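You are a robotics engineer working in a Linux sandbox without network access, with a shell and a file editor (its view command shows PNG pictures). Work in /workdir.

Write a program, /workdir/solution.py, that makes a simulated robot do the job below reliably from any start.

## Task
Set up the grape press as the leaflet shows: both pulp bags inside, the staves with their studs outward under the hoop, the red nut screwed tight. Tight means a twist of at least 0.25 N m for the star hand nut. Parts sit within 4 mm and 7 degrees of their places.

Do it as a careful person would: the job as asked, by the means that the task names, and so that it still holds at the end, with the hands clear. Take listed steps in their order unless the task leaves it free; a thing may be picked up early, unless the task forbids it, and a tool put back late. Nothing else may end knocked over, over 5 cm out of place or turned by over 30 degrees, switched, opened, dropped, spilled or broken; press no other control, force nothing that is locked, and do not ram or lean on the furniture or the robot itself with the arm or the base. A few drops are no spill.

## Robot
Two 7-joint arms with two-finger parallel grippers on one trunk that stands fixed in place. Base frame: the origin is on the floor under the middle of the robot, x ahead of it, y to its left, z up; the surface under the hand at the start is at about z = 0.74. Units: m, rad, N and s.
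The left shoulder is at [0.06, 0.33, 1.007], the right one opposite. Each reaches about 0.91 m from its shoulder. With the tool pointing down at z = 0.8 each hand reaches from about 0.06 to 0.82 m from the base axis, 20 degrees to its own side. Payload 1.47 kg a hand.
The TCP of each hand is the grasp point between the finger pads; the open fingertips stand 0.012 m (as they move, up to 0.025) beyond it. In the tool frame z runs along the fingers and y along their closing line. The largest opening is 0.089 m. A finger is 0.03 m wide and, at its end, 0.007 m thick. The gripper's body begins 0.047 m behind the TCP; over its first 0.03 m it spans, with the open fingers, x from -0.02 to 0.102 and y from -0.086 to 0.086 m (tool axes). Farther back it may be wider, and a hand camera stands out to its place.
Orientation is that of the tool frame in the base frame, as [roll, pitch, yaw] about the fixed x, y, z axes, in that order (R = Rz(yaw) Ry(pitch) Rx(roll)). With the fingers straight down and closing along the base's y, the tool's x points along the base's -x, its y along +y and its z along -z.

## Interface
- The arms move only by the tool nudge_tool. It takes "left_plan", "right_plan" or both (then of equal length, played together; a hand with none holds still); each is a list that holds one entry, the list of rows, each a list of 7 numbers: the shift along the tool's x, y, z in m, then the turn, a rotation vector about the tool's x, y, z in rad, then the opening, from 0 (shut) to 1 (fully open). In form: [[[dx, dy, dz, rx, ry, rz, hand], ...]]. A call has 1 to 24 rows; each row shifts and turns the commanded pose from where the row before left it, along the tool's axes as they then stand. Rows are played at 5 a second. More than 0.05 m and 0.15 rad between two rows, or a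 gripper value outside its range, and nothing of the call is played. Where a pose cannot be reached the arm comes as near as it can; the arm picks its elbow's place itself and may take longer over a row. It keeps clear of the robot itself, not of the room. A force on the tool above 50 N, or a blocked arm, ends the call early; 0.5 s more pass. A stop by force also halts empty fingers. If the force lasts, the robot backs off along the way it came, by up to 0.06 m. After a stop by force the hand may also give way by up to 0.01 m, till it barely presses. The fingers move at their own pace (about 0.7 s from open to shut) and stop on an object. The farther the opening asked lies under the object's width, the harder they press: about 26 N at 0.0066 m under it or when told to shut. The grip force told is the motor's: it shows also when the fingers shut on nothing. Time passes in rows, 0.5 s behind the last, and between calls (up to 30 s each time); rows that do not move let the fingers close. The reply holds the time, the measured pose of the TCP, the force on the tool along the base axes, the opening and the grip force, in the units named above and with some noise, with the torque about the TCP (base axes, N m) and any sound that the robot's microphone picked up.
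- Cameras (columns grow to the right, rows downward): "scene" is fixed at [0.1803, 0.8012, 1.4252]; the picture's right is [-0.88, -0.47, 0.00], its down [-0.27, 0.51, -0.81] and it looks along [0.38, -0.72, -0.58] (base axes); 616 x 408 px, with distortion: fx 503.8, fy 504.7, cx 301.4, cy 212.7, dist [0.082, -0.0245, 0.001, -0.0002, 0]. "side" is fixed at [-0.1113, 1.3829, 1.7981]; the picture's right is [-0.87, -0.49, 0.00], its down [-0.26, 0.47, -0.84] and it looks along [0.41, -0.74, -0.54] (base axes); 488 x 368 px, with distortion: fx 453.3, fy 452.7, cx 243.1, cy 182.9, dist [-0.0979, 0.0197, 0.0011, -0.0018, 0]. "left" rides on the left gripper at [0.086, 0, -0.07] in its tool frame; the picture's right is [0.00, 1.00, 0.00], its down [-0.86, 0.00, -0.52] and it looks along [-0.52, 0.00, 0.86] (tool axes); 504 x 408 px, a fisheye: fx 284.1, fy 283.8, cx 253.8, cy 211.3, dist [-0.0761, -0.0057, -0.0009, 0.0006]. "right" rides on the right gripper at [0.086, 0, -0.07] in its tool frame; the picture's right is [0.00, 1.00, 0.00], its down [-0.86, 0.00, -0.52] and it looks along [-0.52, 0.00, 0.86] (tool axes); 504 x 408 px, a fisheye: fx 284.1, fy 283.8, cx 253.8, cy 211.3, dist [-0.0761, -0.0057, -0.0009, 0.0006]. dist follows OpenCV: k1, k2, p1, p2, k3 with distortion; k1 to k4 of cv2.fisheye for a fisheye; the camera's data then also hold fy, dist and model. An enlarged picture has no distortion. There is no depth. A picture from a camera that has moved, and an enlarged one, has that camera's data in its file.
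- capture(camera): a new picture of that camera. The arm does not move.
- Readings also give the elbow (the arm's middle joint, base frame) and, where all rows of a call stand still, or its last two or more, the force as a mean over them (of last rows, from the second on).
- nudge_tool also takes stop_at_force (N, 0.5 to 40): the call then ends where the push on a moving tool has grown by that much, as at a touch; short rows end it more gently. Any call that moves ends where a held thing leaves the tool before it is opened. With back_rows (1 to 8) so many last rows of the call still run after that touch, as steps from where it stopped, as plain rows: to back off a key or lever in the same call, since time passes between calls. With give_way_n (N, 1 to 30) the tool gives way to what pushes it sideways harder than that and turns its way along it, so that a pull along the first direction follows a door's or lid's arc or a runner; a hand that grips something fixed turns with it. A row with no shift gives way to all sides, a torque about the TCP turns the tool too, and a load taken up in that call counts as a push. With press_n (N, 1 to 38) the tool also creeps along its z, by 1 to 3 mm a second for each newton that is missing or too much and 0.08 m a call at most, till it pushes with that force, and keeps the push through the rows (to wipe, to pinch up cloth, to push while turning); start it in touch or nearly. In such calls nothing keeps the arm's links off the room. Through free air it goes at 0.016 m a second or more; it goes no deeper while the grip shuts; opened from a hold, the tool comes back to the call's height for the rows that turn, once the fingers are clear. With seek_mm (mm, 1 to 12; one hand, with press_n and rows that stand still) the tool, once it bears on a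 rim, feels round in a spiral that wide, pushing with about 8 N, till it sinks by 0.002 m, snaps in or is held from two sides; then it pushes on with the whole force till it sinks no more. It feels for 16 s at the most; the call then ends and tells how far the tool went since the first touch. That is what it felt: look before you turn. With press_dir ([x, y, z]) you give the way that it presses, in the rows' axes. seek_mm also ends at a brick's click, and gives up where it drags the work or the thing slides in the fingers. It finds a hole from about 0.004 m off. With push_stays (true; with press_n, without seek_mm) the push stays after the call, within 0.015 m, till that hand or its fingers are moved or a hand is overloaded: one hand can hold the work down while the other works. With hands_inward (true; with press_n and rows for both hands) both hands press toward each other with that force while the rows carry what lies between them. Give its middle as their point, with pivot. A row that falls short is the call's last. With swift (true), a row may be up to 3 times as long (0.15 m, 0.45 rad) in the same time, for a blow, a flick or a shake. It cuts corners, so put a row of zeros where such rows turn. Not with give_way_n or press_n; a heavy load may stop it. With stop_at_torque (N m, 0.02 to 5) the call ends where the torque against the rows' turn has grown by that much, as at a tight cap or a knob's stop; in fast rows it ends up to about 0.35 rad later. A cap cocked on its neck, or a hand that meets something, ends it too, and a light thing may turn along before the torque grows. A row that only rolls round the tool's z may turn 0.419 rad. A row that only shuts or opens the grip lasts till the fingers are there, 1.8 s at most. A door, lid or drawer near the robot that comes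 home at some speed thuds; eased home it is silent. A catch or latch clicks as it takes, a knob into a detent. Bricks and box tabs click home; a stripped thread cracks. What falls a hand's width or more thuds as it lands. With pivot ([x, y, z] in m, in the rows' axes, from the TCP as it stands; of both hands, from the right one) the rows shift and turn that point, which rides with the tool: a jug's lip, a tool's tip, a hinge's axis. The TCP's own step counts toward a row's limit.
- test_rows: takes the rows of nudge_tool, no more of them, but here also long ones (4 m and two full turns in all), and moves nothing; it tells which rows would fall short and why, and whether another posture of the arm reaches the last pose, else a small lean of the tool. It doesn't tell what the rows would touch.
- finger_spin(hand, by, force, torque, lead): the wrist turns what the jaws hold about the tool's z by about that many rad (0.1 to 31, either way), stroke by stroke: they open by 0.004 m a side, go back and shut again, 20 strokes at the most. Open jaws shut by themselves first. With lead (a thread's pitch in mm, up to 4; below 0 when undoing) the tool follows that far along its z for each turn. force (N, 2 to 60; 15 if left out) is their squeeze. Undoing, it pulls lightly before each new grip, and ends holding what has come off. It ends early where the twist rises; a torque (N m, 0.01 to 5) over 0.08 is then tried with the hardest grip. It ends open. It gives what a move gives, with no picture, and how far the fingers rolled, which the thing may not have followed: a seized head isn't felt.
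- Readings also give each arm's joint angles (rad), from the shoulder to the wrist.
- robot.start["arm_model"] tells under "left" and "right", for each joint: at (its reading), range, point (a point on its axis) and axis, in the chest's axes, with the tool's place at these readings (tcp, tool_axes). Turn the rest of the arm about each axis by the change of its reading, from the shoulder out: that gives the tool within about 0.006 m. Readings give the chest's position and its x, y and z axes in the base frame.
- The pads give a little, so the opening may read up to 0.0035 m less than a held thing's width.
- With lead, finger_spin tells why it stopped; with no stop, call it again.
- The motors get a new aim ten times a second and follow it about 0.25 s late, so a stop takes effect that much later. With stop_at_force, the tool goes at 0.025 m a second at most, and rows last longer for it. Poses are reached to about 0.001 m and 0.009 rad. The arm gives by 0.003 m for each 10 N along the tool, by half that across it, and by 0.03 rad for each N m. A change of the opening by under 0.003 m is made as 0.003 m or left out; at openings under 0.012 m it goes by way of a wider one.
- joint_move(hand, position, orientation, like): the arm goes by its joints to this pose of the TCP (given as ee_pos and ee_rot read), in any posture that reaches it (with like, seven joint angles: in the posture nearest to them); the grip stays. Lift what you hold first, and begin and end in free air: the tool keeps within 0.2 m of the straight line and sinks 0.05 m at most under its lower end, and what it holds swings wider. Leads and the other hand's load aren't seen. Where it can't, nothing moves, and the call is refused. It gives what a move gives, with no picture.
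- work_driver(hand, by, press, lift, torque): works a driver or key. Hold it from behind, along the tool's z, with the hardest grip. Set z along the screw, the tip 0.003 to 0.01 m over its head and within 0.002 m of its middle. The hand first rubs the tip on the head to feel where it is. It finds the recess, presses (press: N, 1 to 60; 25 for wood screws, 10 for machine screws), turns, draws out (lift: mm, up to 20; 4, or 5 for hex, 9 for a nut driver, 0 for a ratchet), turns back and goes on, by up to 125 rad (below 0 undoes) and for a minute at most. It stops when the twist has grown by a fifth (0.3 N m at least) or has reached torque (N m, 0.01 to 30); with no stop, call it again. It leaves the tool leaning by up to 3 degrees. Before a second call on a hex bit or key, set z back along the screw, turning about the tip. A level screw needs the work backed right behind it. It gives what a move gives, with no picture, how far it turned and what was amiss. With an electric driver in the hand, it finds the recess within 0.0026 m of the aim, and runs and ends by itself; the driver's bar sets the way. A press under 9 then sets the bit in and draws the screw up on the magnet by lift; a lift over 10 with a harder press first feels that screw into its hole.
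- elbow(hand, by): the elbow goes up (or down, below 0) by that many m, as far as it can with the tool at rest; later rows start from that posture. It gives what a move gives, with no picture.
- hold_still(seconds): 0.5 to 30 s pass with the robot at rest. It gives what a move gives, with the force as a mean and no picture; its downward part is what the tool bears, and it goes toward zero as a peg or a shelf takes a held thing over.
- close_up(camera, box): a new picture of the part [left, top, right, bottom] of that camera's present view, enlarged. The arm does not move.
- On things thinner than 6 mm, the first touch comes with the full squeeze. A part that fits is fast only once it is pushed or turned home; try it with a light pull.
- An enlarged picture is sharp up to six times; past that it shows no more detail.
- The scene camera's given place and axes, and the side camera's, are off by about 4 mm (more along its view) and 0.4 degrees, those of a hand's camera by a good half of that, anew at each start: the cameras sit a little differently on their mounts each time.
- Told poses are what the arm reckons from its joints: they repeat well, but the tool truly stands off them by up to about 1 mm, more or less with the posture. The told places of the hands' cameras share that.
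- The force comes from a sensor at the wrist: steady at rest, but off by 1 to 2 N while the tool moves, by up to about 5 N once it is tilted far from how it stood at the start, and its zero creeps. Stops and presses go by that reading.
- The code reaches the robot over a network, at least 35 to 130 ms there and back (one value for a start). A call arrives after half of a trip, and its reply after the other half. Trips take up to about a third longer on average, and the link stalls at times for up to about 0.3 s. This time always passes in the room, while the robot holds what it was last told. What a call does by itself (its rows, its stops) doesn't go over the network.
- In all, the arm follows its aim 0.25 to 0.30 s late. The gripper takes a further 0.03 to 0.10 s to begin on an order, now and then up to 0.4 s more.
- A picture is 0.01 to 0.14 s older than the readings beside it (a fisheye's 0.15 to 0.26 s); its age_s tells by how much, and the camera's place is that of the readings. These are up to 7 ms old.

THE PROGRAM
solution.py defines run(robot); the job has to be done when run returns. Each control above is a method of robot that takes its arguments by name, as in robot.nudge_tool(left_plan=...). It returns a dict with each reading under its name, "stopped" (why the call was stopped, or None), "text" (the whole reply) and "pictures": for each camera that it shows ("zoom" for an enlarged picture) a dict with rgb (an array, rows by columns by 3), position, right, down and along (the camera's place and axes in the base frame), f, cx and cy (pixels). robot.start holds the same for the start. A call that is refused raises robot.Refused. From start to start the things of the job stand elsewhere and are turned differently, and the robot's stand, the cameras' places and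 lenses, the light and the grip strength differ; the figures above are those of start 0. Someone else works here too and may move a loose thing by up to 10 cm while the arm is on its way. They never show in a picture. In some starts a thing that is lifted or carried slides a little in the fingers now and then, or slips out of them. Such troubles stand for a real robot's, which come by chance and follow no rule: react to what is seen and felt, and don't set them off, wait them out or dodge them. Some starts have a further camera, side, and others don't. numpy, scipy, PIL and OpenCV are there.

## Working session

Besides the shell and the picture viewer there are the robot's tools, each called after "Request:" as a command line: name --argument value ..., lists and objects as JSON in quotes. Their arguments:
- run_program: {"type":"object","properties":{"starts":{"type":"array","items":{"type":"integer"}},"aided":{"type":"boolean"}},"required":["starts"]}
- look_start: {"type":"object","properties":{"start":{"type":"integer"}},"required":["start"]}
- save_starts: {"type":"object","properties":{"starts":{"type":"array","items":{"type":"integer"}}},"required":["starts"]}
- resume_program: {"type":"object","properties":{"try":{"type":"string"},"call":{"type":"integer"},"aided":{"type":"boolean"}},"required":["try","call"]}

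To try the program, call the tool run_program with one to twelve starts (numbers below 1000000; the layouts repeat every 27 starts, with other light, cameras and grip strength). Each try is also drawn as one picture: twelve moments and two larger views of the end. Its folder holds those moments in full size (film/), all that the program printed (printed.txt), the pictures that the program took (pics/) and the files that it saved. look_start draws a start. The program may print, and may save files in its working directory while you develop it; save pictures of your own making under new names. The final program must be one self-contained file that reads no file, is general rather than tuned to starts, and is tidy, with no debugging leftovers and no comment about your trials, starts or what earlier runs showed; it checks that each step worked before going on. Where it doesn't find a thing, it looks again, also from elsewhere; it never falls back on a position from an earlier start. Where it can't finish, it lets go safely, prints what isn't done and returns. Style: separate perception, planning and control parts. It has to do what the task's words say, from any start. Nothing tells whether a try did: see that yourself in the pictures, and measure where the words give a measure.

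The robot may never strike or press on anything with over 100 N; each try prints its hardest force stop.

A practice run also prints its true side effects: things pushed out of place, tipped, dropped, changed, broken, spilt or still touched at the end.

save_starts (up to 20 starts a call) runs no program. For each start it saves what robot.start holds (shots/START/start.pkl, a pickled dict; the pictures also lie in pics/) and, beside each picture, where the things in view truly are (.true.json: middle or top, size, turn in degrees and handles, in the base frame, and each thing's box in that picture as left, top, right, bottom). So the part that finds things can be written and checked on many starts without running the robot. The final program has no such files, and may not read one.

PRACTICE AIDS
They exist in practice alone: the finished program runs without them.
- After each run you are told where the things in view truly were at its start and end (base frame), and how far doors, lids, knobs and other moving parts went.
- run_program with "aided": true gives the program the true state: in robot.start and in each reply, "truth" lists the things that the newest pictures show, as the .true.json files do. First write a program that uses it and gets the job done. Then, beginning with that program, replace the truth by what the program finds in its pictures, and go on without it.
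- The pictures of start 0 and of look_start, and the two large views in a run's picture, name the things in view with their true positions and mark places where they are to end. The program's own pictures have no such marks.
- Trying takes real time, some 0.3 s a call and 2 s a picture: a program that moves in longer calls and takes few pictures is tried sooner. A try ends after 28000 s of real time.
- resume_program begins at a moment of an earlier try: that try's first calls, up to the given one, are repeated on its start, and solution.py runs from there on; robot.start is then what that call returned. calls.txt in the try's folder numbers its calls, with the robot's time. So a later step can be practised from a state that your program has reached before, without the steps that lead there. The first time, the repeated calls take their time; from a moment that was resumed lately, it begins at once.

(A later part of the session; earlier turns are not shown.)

```bash
cd /workdir && cat build.sh && grep -n "ConvexHull" src/*.py; grep -n "BAG_LENGTH" src/*.py; wc -l solution.py
```

```text
#!/bin/bash
# usage: build.sh main.py [final]
cd /workdir
cat src/[a-y]_*.py "$1" > solution.py
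if [ "$2" = final ]; then sed -i '/# dbg$/d' solution.py; fi
python3 -m py_compile solution.py && python3 -m pyflakes solution.py 2>/dev/null
src/a_base.py:15:from scipy.spatial import ConvexHull
src/b_kit.py:24:BAG_THICKNESS, BAG_LENGTH, BAG_HEIGHT, BAG_BEVEL = 0.040, 0.096, 0.055, 0.007
2512 solution.py
```

```bash
cd /workdir && sed -i '/^from scipy.spatial import ConvexHull$/d' src/a_base.py && sed -i 's/^BAG_THICKNESS, BAG_LENGTH, BAG_HEIGHT, BAG_BEVEL = 0.040, 0.096, 0.055, 0.007/BAG_THICKNESS, BAG_HEIGHT, BAG_BEVEL = 0.040, 0.055, 0.007/' src/b_kit.py && ./build.sh src/z_main.py final; sed -n 1,40p solution.py; tail -60 solution.py; grep -n "dbg\|open(\|pickle" solution.py; cp solution.py final_036.py
```

```text
"""Sets up the grape press: pulp bags, staves, hoop, plate, washer and star nut.

The parts of this file, in order: geometry, the kit, perception, planning, control, the job.
Poses are 4 x 4 matrices in the robot's base frame; units are m, rad, N and s.
"""
import collections
import copy
import functools
import itertools

import cv2
import numpy as np
from scipy.ndimage import map_coordinates
from scipy.optimize import least_squares, linear_sum_assignment
from scipy.spatial.transform import Rotation


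class Trouble(Exception):
    """A step did not work, and the job cannot go on."""


class OutOfReach(Trouble):
    """A part is not to be found, or cannot be taken, as things lie."""


class Setback(Trouble):
    """A step did not work this time, and may be begun anew."""


# ======================================================================================
# Geometry
# ======================================================================================

DEG = np.pi / 180
UP = np.array([0.0, 0.0, 1.0])
FINGERS_DOWN = np.diag([1.0, -1.0, -1.0, 1.0])
inverse = np.linalg.inv
norm = np.linalg.norm


            if is_tight:
                to_go -= arm.screw(-np.pi, 5 * NUT_TORQUE)[0]
        raise Trouble("the nut does not come tight on the washer")

    # ------------------------------------------------------------------ the whole job

    def set_all(self, kind):
        """Sets all parts of a kind; after a setback the part in question is begun anew."""
        step = {"bag": self.set_bag, "stave": self.set_stave, "nut": self.screw_on}.get(kind, lambda: self.slip_on(kind))
        setbacks = 0
        while self.loose(kind):
            try:
                self.put_away()
                if not (setbacks and self.is_in_place(self.loose(kind)[0])):
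                    step()
                setbacks = 0
            except Setback as setback:
                print(f"Setback: {setback}.")
                setbacks += 1
                if setbacks > MOST_SETBACKS:
                    raise

    def is_in_place(self, part):
        """Looks whether a part that was let go, or fell, has come to rest in its seat, and notes that."""
        if part.is_disturbed and part.kind not in ("stave", "nut"):
            self.locate(part)
            part.is_placed = is_seated(part, self.press)
        return part.is_placed

    def put_away(self, goals=()):
        """Sets what a hand holds on the free table, where it is handy for some goals."""
        for arm in self.arms.values():
            if arm.held is not None:
                grasp = grasp_with(0, arm.gap, arm.grasp, arm.grasp)
                spot = plan_leaving(arm.held.kind, arm.name, grasp, self.press, goals, self.solids(arm.held))
                if spot is None:
                    raise Trouble(f"there is no room to put the {arm.held.kind} down")
                self.put_down(arm, spot)

    def withdraw(self):
        """Puts back what a hand still holds, and takes both hands away."""
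        self.put_away()
        for arm in self.arms.values():
            arm.travel(rest_pose(arm.name))


def run(robot):
    job = Job(robot)
    try:
        job.survey()
        for kind in ORDER:
            job.set_all(kind)
        print("The press is set up.")
    except Exception as trouble:
        left = [kind for kind in ORDER if job.loose(kind) or not job.parts]
        print(f"Stopped: {trouble}. Not in place: {', '.join(left)}.")
    try:
        job.withdraw()
    except (Trouble, robot.Refused) as trouble:
        print(f"The hands are not clear: {trouble}.")
```

Request:
run_program --starts '[135,140,148,130,132,142]'

```text
start 135: the program ran to its end; ended at 974 s after 478 calls; force stops 0; side effects: none; picture: runs/036_start135/film.png
truly, at the start (base frame, m): grape press pan middle [0.595, -0.02, 0.831], turned -90.0 degrees; grape pulp bag middle [0.598, 0.419, 0.766], turned -168.0 degrees; grape pulp bag middle [0.732, 0.145, 0.779], turned -90.0 degrees; press stave middle [0.526, 0.3, 0.799], turned -90.0 degrees; press stave middle [0.526, 0.245, 0.799], turned -90.0 degrees; press stave middle [0.526, 0.19, 0.799], turned -90.0 degrees; press stave middle [0.526, 0.135, 0.799], turned -90.0 degrees; press stave middle [0.581, 0.3, 0.799], turned -90.0 degrees; press stave middle [0.581, 0.245, 0.799], turned -90.0 degrees; press stave middle [0.581, 0.19, 0.799], turned -90.0 degrees; press stave middle [0.581, 0.135, 0.799], turned -90.0 degrees; press stave middle [0.636, 0.3, 0.799], turned -90.0 degrees; press stave middle [0.636, 0.245, 0.799], turned -90.0 degrees; press stave middle [0.636, 0.19, 0.799], turned -90.0 degrees; press stave middle [0.636, 0.135, 0.799], turned -90.0 degrees; press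 hoop middle [0.57, -0.26, 0.778], turned -90.0 degrees
truly, at the end (base frame, m): grape press pan middle [0.595, -0.02, 0.831], turned -90.0 degrees; grape pulp bag middle [0.576, -0.022, 0.805], turned -87.0 degrees; grape pulp bag middle [0.635, -0.021, 0.805], turned -91.0 degrees; press stave middle [0.66, 0.013, 0.825], turned 120.0 degrees; press stave middle [0.636, 0.036, 0.825], turned 151.0 degrees; press stave middle [0.637, -0.075, 0.825], turned 30.0 degrees; press stave middle [0.66, -0.052, 0.825], turned 60.0 degrees; press stave middle [0.605, 0.043, 0.825], turned 180.0 degrees; press stave middle [0.669, -0.02, 0.825], turned 90.0 degrees; press stave middle [0.55, 0.012, 0.825], turned -119.0 degrees; press stave middle [0.605, -0.083, 0.826], turned 0.0 degrees; press stave middle [0.573, 0.035, 0.825], turned -150.0 degrees; press stave middle [0.573, -0.075, 0.825], turned -30.0 degrees; press stave middle [0.549, -0.052, 0.825], turned -60.0 degrees; press stave middle [0.541, -0.019, 0.825], turned -90.0 degrees; press hoop middle [0.605, -0.018, 0.862], turned -89.0 degrees
Stopped: the plate does not stay in the fingers. Not in place: plate, washer, nut.

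start 140: the program ran to its end; ended at 1147 s after 455 calls; force stops 0; side effects: none; picture: runs/036_start140/film.png
truly, at the start (base frame, m): grape press pan middle [0.645, -0.07, 0.831], turned -90.0 degrees; grape pulp bag middle [0.777, 0.381, 0.76], turned 0.0 degrees; grape pulp bag middle [0.782, 0.095, 0.779], turned -90.0 degrees; press stave middle [0.576, 0.25, 0.799], turned -90.0 degrees; press stave middle [0.576, 0.195, 0.799], turned -90.0 degrees; press stave middle [0.576, 0.14, 0.799], turned -90.0 degrees; press stave middle [0.576, 0.085, 0.799], turned -90.0 degrees; press stave middle [0.631, 0.25, 0.799], turned -90.0 degrees; press stave middle [0.631, 0.195, 0.799], turned -90.0 degrees; press stave middle [0.631, 0.14, 0.799], turned -90.0 degrees; press stave middle [0.631, 0.085, 0.799], turned -90.0 degrees; press stave middle [0.686, 0.25, 0.799], turned -90.0 degrees; press stave middle [0.686, 0.195, 0.799], turned -90.0 degrees; press stave middle [0.686, 0.14, 0.799], turned -90.0 degrees; press stave middle [0.686, 0.085, 0.799], turned -90.0 degrees; press hoop middle [0.62, -0.31, 0.778], turned -90.0 degrees
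truly, at the end (base frame, m): grape press pan middle [0.645, -0.07, 0.831], turned -90.0 degrees; grape pulp bag middle [0.625, -0.069, 0.805], turned -89.0 degrees; grape pulp bag middle [0.685, -0.069, 0.805], turned -90.0 degrees; press stave middle [0.687, -0.015, 0.825], turned 150.0 degrees; press stave middle [0.655, -0.134, 0.825], turned 0.0 degrees; press stave middle [0.71, -0.103, 0.825], turned 60.0 degrees; press stave middle [0.719, -0.071, 0.825], turned 90.0 degrees; press stave middle [0.654, -0.007, 0.825], turned 180.0 degrees; press stave middle [0.71, -0.038, 0.825], turned 120.0 degrees; press stave middle [0.6, -0.038, 0.825], turned -121.0 degrees; press stave middle [0.687, -0.126, 0.825], turned 30.0 degrees; press stave middle [0.623, -0.015, 0.825], turned -150.0 degrees; press stave middle [0.624, -0.125, 0.825], turned -30.0 degrees; press stave middle [0.599, -0.102, 0.825], turned -60.0 degrees; press stave middle [0.591, -0.07, 0.825], turned -90.0 degrees; press hoop middle [0.653, -0.07, 0.862], turned -90.0 degrees
Setback: the bag slips out of the fingers.
The press is set up.

start 148: the program ran to its end; ended at 991 s after 403 calls; force stops 0; side effects: none; picture: runs/036_start148/film.png
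truly, at the start (base frame, m): grape press pan middle [0.645, -0.07, 0.831], turned -90.0 degrees; grape pulp bag middle [0.896, 0.288, 0.76], turned 84.0 degrees; grape pulp bag middle [0.79, 0.066, 0.779], turned -5.0 degrees; press stave middle [0.576, 0.25, 0.799], turned -90.0 degrees; press stave middle [0.576, 0.195, 0.799], turned -90.0 degrees; press stave middle [0.576, 0.14, 0.799], turned -90.0 degrees; press stave middle [0.576, 0.085, 0.799], turned -90.0 degrees; press stave middle [0.631, 0.25, 0.799], turned -90.0 degrees; press stave middle [0.631, 0.195, 0.799], turned -90.0 degrees; press stave middle [0.631, 0.14, 0.799], turned -90.0 degrees; press stave middle [0.631, 0.085, 0.799], turned -90.0 degrees; press stave middle [0.686, 0.25, 0.799], turned -90.0 degrees; press stave middle [0.686, 0.195, 0.799], turned -90.0 degrees; press stave middle [0.686, 0.14, 0.799], turned -90.0 degrees; press stave middle [0.686, 0.085, 0.799], turned -90.0 degrees; press hoop middle [0.62, -0.31, 0.778], turned -90.0 degrees
truly, at the end (base frame, m): grape press pan middle [0.644, -0.07, 0.831], turned -90.0 degrees; grape pulp bag middle [0.625, -0.07, 0.805], turned 92.0 degrees; grape pulp bag middle [0.686, -0.069, 0.805], turned -90.0 degrees; press stave middle [0.686, -0.015, 0.825], turned 150.0 degrees; press stave middle [0.655, -0.134, 0.825], turned 1.0 degrees; press stave middle [0.71, -0.102, 0.825], turned 60.0 degrees; press stave middle [0.719, -0.07, 0.825], turned 90.0 degrees; press stave middle [0.654, -0.006, 0.825], turned -180.0 degrees; press stave middle [0.71, -0.037, 0.825], turned 120.0 degrees; press stave middle [0.6, -0.038, 0.825], turned -120.0 degrees; press stave middle [0.686, -0.125, 0.825], turned 30.0 degrees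; press stave middle [0.623, -0.015, 0.825], turned -150.0 degrees; press stave middle [0.623, -0.126, 0.825], turned -30.0 degrees; press stave middle [0.599, -0.102, 0.825], turned -60.0 degrees; press stave middle [0.591, -0.07, 0.825], turned -90.0 degrees; press hoop middle [0.655, -0.069, 0.862], turned -90.0 degrees
The press is set up.

start 130: the program ran to its end; ended at 1022 s after 448 calls; force stops 0; side effects: none; picture: runs/036_start130/film.png
truly, at the start (base frame, m): grape press pan middle [0.645, 0.03, 0.831], turned -90.0 degrees; grape pulp bag middle [0.834, 0.38, 0.779], turned -97.0 degrees; grape pulp bag middle [0.751, 0.193, 0.779], turned -96.0 degrees; press stave middle [0.576, 0.35, 0.799], turned -90.0 degrees; press stave middle [0.576, 0.295, 0.799], turned -90.0 degrees; press stave middle [0.576, 0.24, 0.799], turned -90.0 degrees; press stave middle [0.576, 0.185, 0.799], turned -90.0 degrees; press stave middle [0.631, 0.35, 0.799], turned -90.0 degrees; press stave middle [0.631, 0.295, 0.799], turned -90.0 degrees; press stave middle [0.631, 0.24, 0.799], turned -90.0 degrees; press stave middle [0.631, 0.185, 0.799], turned -90.0 degrees; press stave middle [0.686, 0.35, 0.799], turned -90.0 degrees; press stave middle [0.686, 0.295, 0.799], turned -90.0 degrees; press stave middle [0.686, 0.24, 0.799], turned -90.0 degrees; press stave middle [0.686, 0.185, 0.799], turned -90.0 degrees; press hoop middle [0.62, -0.21, 0.778], turned -90.0 degrees
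truly, at the end (base frame, m): grape press pan middle [0.645, 0.03, 0.831], turned -90.0 degrees; grape pulp bag middle [0.626, 0.03, 0.805], turned 90.0 degrees; grape pulp bag middle [0.685, 0.03, 0.805], turned -91.0 degrees; press stave middle [0.71, 0.062, 0.825], turned 120.0 degrees; press stave middle [0.687, 0.085, 0.825], turned 150.0 degrees; press stave middle [0.688, -0.025, 0.825], turned 30.0 degrees; press stave middle [0.71, -0.003, 0.825], turned 60.0 degrees; press stave middle [0.655, 0.094, 0.825], turned 180.0 degrees; press stave middle [0.719, 0.031, 0.825], turned 90.0 degrees; press stave middle [0.591, 0.03, 0.825], turned -90.0 degrees; press stave middle [0.655, -0.034, 0.825], turned 0.0 degrees; press stave middle [0.6, 0.061, 0.825], turned -120.0 degrees; press stave middle [0.623, 0.085, 0.825], turned -150.0 degrees; press stave middle [0.623, -0.026, 0.825], turned -30.0 degrees; press stave middle [0.599, -0.002, 0.825], turned -59.0 degrees; press hoop middle [0.655, 0.03, 0.862], turned -90.0 degrees
Setback: the bag slips out of the fingers.
Setback: the washer slips out of the fingers.
Setback: the washer slips out of the fingers.
The press is set up.

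start 132: the program ran to its end; ended at 927 s after 390 calls; force stops 0; side effects: none; picture: runs/036_start132/film.png
truly, at the start (base frame, m): grape press pan middle [0.645, -0.07, 0.831], turned -90.0 degrees; grape pulp bag middle [0.777, 0.319, 0.779], turned -24.0 degrees; grape pulp bag middle [0.755, 0.118, 0.779], turned -102.0 degrees; press stave middle [0.576, 0.25, 0.799], turned -90.0 degrees; press stave middle [0.576, 0.195, 0.799], turned -90.0 degrees; press stave middle [0.576, 0.14, 0.799], turned -90.0 degrees; press stave middle [0.576, 0.085, 0.799], turned -90.0 degrees; press stave middle [0.631, 0.25, 0.799], turned -90.0 degrees; press stave middle [0.631, 0.195, 0.799], turned -90.0 degrees; press stave middle [0.631, 0.14, 0.799], turned -90.0 degrees; press stave middle [0.631, 0.085, 0.799], turned -90.0 degrees; press stave middle [0.686, 0.25, 0.799], turned -90.0 degrees; press stave middle [0.686, 0.195, 0.799], turned -90.0 degrees; press stave middle [0.686, 0.14, 0.799], turned -90.0 degrees; press stave middle [0.686, 0.085, 0.799], turned -90.0 degrees; press hoop middle [0.62, -0.31, 0.778], turned -90.0 degrees
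truly, at the end (base frame, m): grape press pan middle [0.645, -0.07, 0.831], turned -90.0 degrees; grape pulp bag middle [0.685, -0.069, 0.805], turned -91.0 degrees; grape pulp bag middle [0.626, -0.07, 0.805], turned 90.0 degrees; press stave middle [0.687, -0.015, 0.825], turned 150.0 degrees; press stave middle [0.654, -0.134, 0.825], turned 0.0 degrees; press stave middle [0.71, -0.101, 0.825], turned 60.0 degrees; press stave middle [0.719, -0.07, 0.825], turned 90.0 degrees; press stave middle [0.655, -0.007, 0.825], turned 180.0 degrees; press stave middle [0.71, -0.038, 0.825], turned 120.0 degrees; press stave middle [0.6, -0.038, 0.825], turned -120.0 degrees; press stave middle [0.687, -0.126, 0.825], turned 30.0 degrees; press stave middle [0.622, -0.015, 0.825], turned -150.0 degrees; press stave middle [0.623, -0.125, 0.825], turned -30.0 degrees; press stave middle [0.6, -0.102, 0.825], turned -60.0 degrees; press stave middle [0.592, -0.069, 0.825], turned -90.0 degrees; press hoop middle [0.656, -0.071, 0.862], turned -90.0 degrees
The press is set up.

start 142: the program ran to its end; ended at 903 s after 381 calls; force stops 0; side effects: none; picture: runs/036_start142/film.png
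truly, at the start (base frame, m): grape press pan middle [0.645, 0.03, 0.831], turned -90.0 degrees; grape pulp bag middle [0.681, 0.421, 0.779], turned -167.0 degrees; grape pulp bag middle [0.75, 0.229, 0.779], turned 96.0 degrees; press stave middle [0.576, 0.35, 0.799], turned -90.0 degrees; press stave middle [0.576, 0.295, 0.799], turned -90.0 degrees; press stave middle [0.576, 0.24, 0.799], turned -90.0 degrees; press stave middle [0.576, 0.185, 0.799], turned -90.0 degrees; press stave middle [0.631, 0.35, 0.799], turned -90.0 degrees; press stave middle [0.631, 0.295, 0.799], turned -90.0 degrees; press stave middle [0.631, 0.24, 0.799], turned -90.0 degrees; press stave middle [0.631, 0.185, 0.799], turned -90.0 degrees; press stave middle [0.686, 0.35, 0.799], turned -90.0 degrees; press stave middle [0.686, 0.295, 0.799], turned -90.0 degrees; press stave middle [0.686, 0.24, 0.799], turned -90.0 degrees; press stave middle [0.686, 0.185, 0.799], turned -90.0 degrees; press hoop middle [0.62, -0.21, 0.778], turned -90.0 degrees
truly, at the end (base frame, m): grape press pan middle [0.645, 0.03, 0.831], turned -90.0 degrees; grape pulp bag middle [0.625, 0.029, 0.805], turned 89.0 degrees; grape pulp bag middle [0.685, 0.029, 0.805], turned -89.0 degrees; press stave middle [0.71, 0.062, 0.825], turned 120.0 degrees; press stave middle [0.686, 0.086, 0.825], turned 150.0 degrees; press stave middle [0.687, -0.025, 0.825], turned 30.0 degrees; press stave middle [0.71, -0.003, 0.825], turned 60.0 degrees; press stave middle [0.654, 0.093, 0.825], turned 180.0 degrees; press stave middle [0.719, 0.03, 0.825], turned 90.0 degrees; press stave middle [0.591, 0.03, 0.825], turned -90.0 degrees; press stave middle [0.654, -0.034, 0.825], turned 0.0 degrees;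 press stave middle [0.599, 0.061, 0.825], turned -120.0 degrees; press stave middle [0.623, 0.085, 0.825], turned -150.0 degrees; press stave middle [0.623, -0.025, 0.825], turned -30.0 degrees; press stave middle [0.599, -0.002, 0.825], turned -60.0 degrees; press hoop middle [0.654, 0.029, 0.862], turned -90.0 degrees
The press is set up.
```

```bash
cd /workdir; ls runs/036_start135 runs/036_start135/pics | head -150; tail -120 runs/036_start135/calls.txt | cut -c1-200
```

```text
runs/036_start135:
calls.txt
film
film.png
pics
printed.txt
solution.py

runs/036_start135/pics:
000_left.json
000_left.png
000_right.json
000_right.png
000_scene.json
000_scene.png
000_side.json
000_side.png
008_left.json
008_left.png
009_right.json
009_right.png
010_left.json
010_left.png
011_right.json
011_right.png
015_zoom.json
015_zoom.png
017_zoom.json
017_zoom.png
020_zoom.json
020_zoom.png
025_zoom.json
025_zoom.png
027_zoom.json
027_zoom.png
030_zoom.json
030_zoom.png
032_left.json
032_left.png
033_zoom.json
033_zoom.png
036_zoom.json
036_zoom.png
039_zoom.json
039_zoom.png
041_left.json
041_left.png
043_zoom.json
043_zoom.png
045_zoom.json
045_zoom.png
048_zoom.json
048_zoom.png
064_right.json
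064_right.png
065_zoom.json
065_zoom.png
068_zoom.json
068_zoom.png
072_zoom.json
072_zoom.png
086_zoom.json
086_zoom.png
089_left.json
089_left.png
090_zoom.json
090_zoom.png
092_zoom.json
092_zoom.png
096_zoom.json
096_zoom.png
101_left.json
101_left.png
102_zoom.json
102_zoom.png
104_zoom.json
104_zoom.png
107_zoom.json
107_zoom.png
110_left.json
110_left.png
111_zoom.json
111_zoom.png
113_zoom.json
113_zoom.png
116_zoom.json
116_zoom.png
124_zoom.json
124_zoom.png
125_zoom.json
125_zoom.png
140_right.json
140_right.png
141_zoom.json
141_zoom.png
143_zoom.json
143_zoom.png
146_zoom.json
146_zoom.png
160_zoom.json
160_zoom.png
164_zoom.json
164_zoom.png
171_zoom.json
171_zoom.png
182_zoom.json
182_zoom.png
189_zoom.json
189_zoom.png
200_zoom.json
200_zoom.png
206_zoom.json
206_zoom.png
216_zoom.json
216_zoom.png
223_zoom.json
223_zoom.png
232_zoom.json
232_zoom.png
238_zoom.json
238_zoom.png
249_zoom.json
249_zoom.png
256_zoom.json
256_zoom.png
264_zoom.json
264_zoom.png
271_zoom.json
271_zoom.png
281_zoom.json
281_zoom.png
283_zoom.json
283_zoom.png
285_zoom.json
285_zoom.png
287_zoom.json
287_zoom.png
290_zoom.json
290_zoom.png
296_zoom.json
296_zoom.png
305_zoom.json
305_zoom.png
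311_zoom.json
311_zoom.png
320_zoom.json
320_zoom.png
326_zoom.json
326_zoom.png
335_zoom.json
359 739.4 s close_up
360 742.5 s nudge_tool
361 742.6 s close_up
362 747.3 s nudge_tool
363 747.5 s close_up
364 750.2 s nudge_tool
365 751.5 s nudge_tool
366 755.0 s nudge_tool
367 755.2 s capture
368 755.3 s close_up
369 758.4 s nudge_tool
370 758.6 s close_up
371 763.7 s nudge_tool
372 763.8 s close_up
373 766.6 s nudge_tool
374 767.6 s nudge_tool
375 771.3 s nudge_tool
376 771.5 s capture
377 771.7 s close_up
378 774.8 s nudge_tool
379 774.9 s close_up
380 780.0 s nudge_tool
381 780.2 s close_up
382 782.9 s nudge_tool
383 784.0 s nudge_tool
384 788.1 s nudge_tool
385 788.3 s capture
386 788.5 s close_up
387 791.6 s nudge_tool
388 791.8 s close_up
389 797.4 s nudge_tool
390 797.6 s close_up
391 800.3 s nudge_tool
392 801.4 s nudge_tool
393 805.5 s nudge_tool
394 805.6 s capture
395 805.8 s close_up
396 808.9 s nudge_tool
397 809.0 s close_up
398 814.6 s nudge_tool
399 814.7 s close_up
400 817.6 s nudge_tool
401 818.6 s nudge_tool
402 823.2 s nudge_tool
403 823.3 s capture
404 823.5 s close_up
405 826.6 s nudge_tool
406 826.8 s close_up
407 832.7 s nudge_tool
408 832.9 s close_up
409 835.6 s nudge_tool
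410 836.7 s nudge_tool
411 841.2 s nudge_tool
412 841.3 s capture
413 841.5 s close_up
414 844.6 s nudge_tool
415 844.8 s close_up
416 851.0 s nudge_tool
417 851.2 s close_up
418 853.9 s nudge_tool
419 855.0 s nudge_tool
420 860.1 s nudge_tool
421 860.3 s capture
422 860.5 s close_up
423 863.6 s nudge_tool
424 863.7 s close_up
425 870.0 s nudge_tool
426 870.8 s nudge_tool
427 871.0 s close_up
428 873.7 s nudge_tool
429 874.8 s nudge_tool
430 879.9 s nudge_tool
431 880.1 s capture
432 880.2 s close_up
433 883.4 s nudge_tool
434 883.5 s close_up
435 895.4 s nudge_tool
436 895.6 s close_up
437 898.5 s nudge_tool
438 899.6 s nudge_tool
439 902.7 s nudge_tool
440 902.9 s capture
441 903.0 s close_up
442 906.1 s nudge_tool
443 906.3 s close_up
444 910.9 s nudge_tool
445 911.1 s close_up
446 913.8 s nudge_tool
447 915.0 s nudge_tool
448 918.5 s nudge_tool
449 918.7 s capture
450 918.9 s close_up
451 922.0 s nudge_tool
452 922.1 s close_up
453 926.8 s nudge_tool
454 926.9 s close_up
455 929.7 s nudge_tool
456 930.9 s nudge_tool
457 934.4 s nudge_tool
458 934.6 s capture
459 934.8 s close_up
460 937.8 s nudge_tool
461 938.0 s close_up
462 942.9 s nudge_tool
463 943.0 s close_up
464 945.7 s nudge_tool
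465 946.9 s nudge_tool
466 950.8 s nudge_tool
467 951.0 s capture
468 951.1 s close_up
469 954.2 s nudge_tool
470 954.4 s close_up
471 960.6 s nudge_tool
472 961.8 s nudge_tool
473 962.0 s close_up
474 964.7 s nudge_tool
475 966.1 s nudge_tool
476 967.0 s nudge_tool
477 972.5 s nudge_tool
478 973.5 s nudge_tool
```

View /workdir/runs/036_start135/film.png

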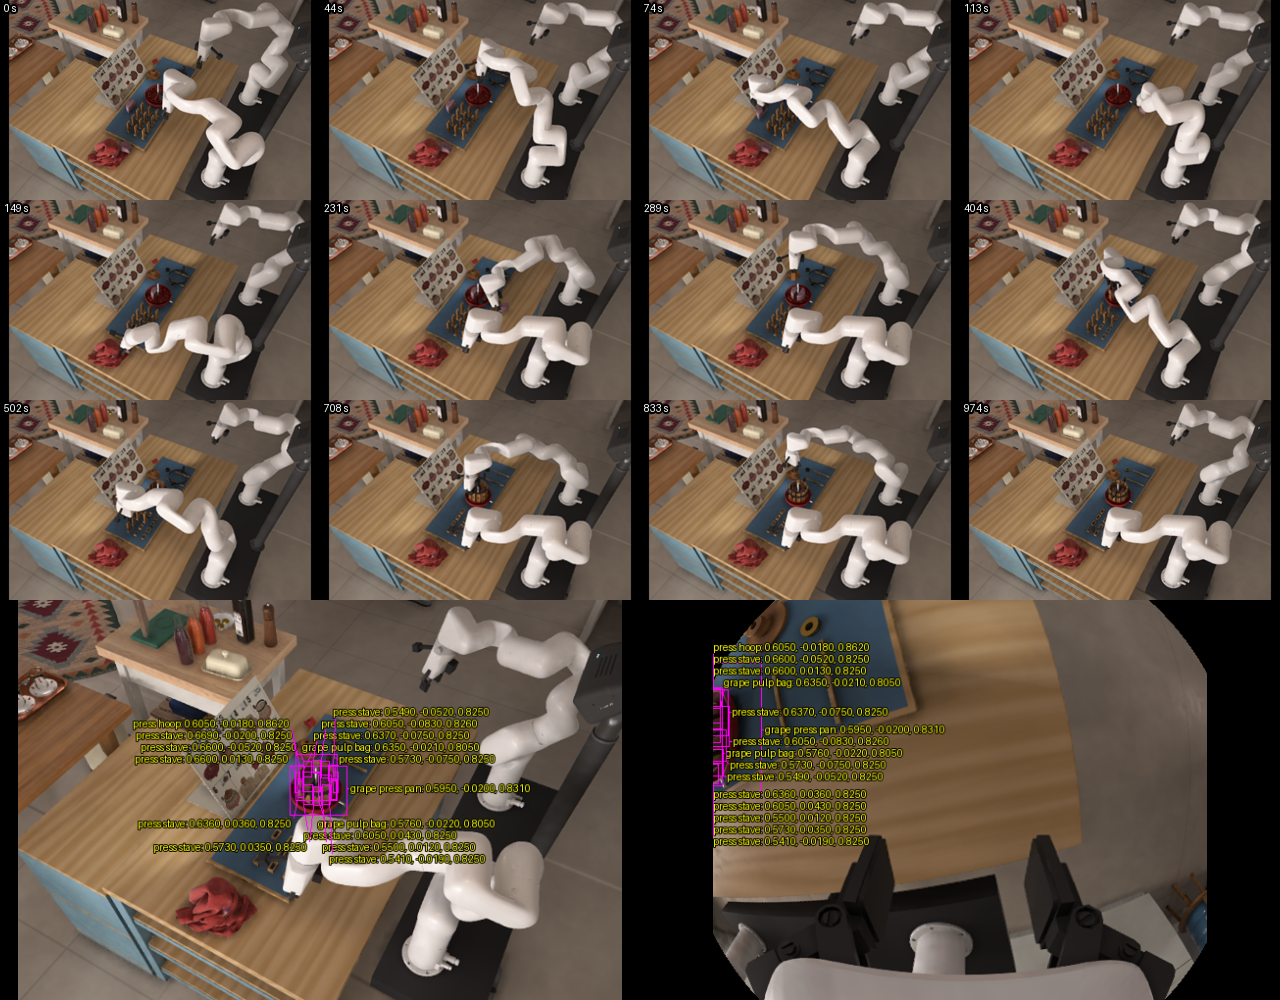

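```bash
cd /workdir && cat dev/t27.py; sed -n 335,362p runs/036_start135/calls.txt; python3 dev/t27.py 036_start135 358 359 361 363 367 368 370 372 376 377 379 381
```

```text
exec(open('/workdir/dev/lib.py').read())
# usage: t27.py RUN n1 n2 ...  (call numbers; scene or zoom or capture)
run=sys.argv[1]; L=logs(run)
ns=[n for n,v in L.items() if v[0] in('capture','close_up')]
fs=sorted(f for f in glob.glob(f'/workdir/runs/{run}/pics/*.png') if '/000_' not in f); fs.sort(key=lambda f:int(os.path.basename(f).split('_')[0]))
M=dict(zip(ns,fs[-len(ns):]))
if len(sys.argv)==2: print({n:os.path.basename(f)[4:-4] for n,f in M.items()}); sys.exit()
ims=[]
for n in sys.argv[2:]:
    i=cv2.imread(M[int(n)]); cv2.putText(i,n,(5,20),0,0.7,(0,255,0),2); ims.append(i)
sheet(ims,3,size=520)
335 701.8 s nudge_tool
336 703.1 s nudge_tool
337 704.1 s nudge_tool
338 708.2 s nudge_tool
339 708.4 s close_up
340 709.8 s nudge_tool
341 710.6 s nudge_tool
342 711.5 s nudge_tool
343 716.1 s nudge_tool
344 717.6 s nudge_tool
345 718.6 s nudge_tool
346 719.8 s hold_still
347 719.9 s close_up
348 723.3 s nudge_tool
349 723.5 s capture
350 723.6 s close_up
351 726.7 s nudge_tool
352 726.8 s close_up
353 731.5 s nudge_tool
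354 731.6 s close_up
355 734.5 s nudge_tool
356 735.5 s nudge_tool
357 739.0 s nudge_tool
358 739.2 s capture
359 739.4 s close_up
360 742.5 s nudge_tool
361 742.6 s close_up
362 747.3 s nudge_toolTraceback (most recent call last):
  File "/workdir/dev/t27.py", line 3, in <module>
    run=sys.argv[1]; L=logs(run)
                       ~~~~^^^^^
  File "<string>", line 14, in logs
FileNotFoundError: [Errno 2] No such file or directory: '/workdir/runs/036_start135/log.pkl'
```

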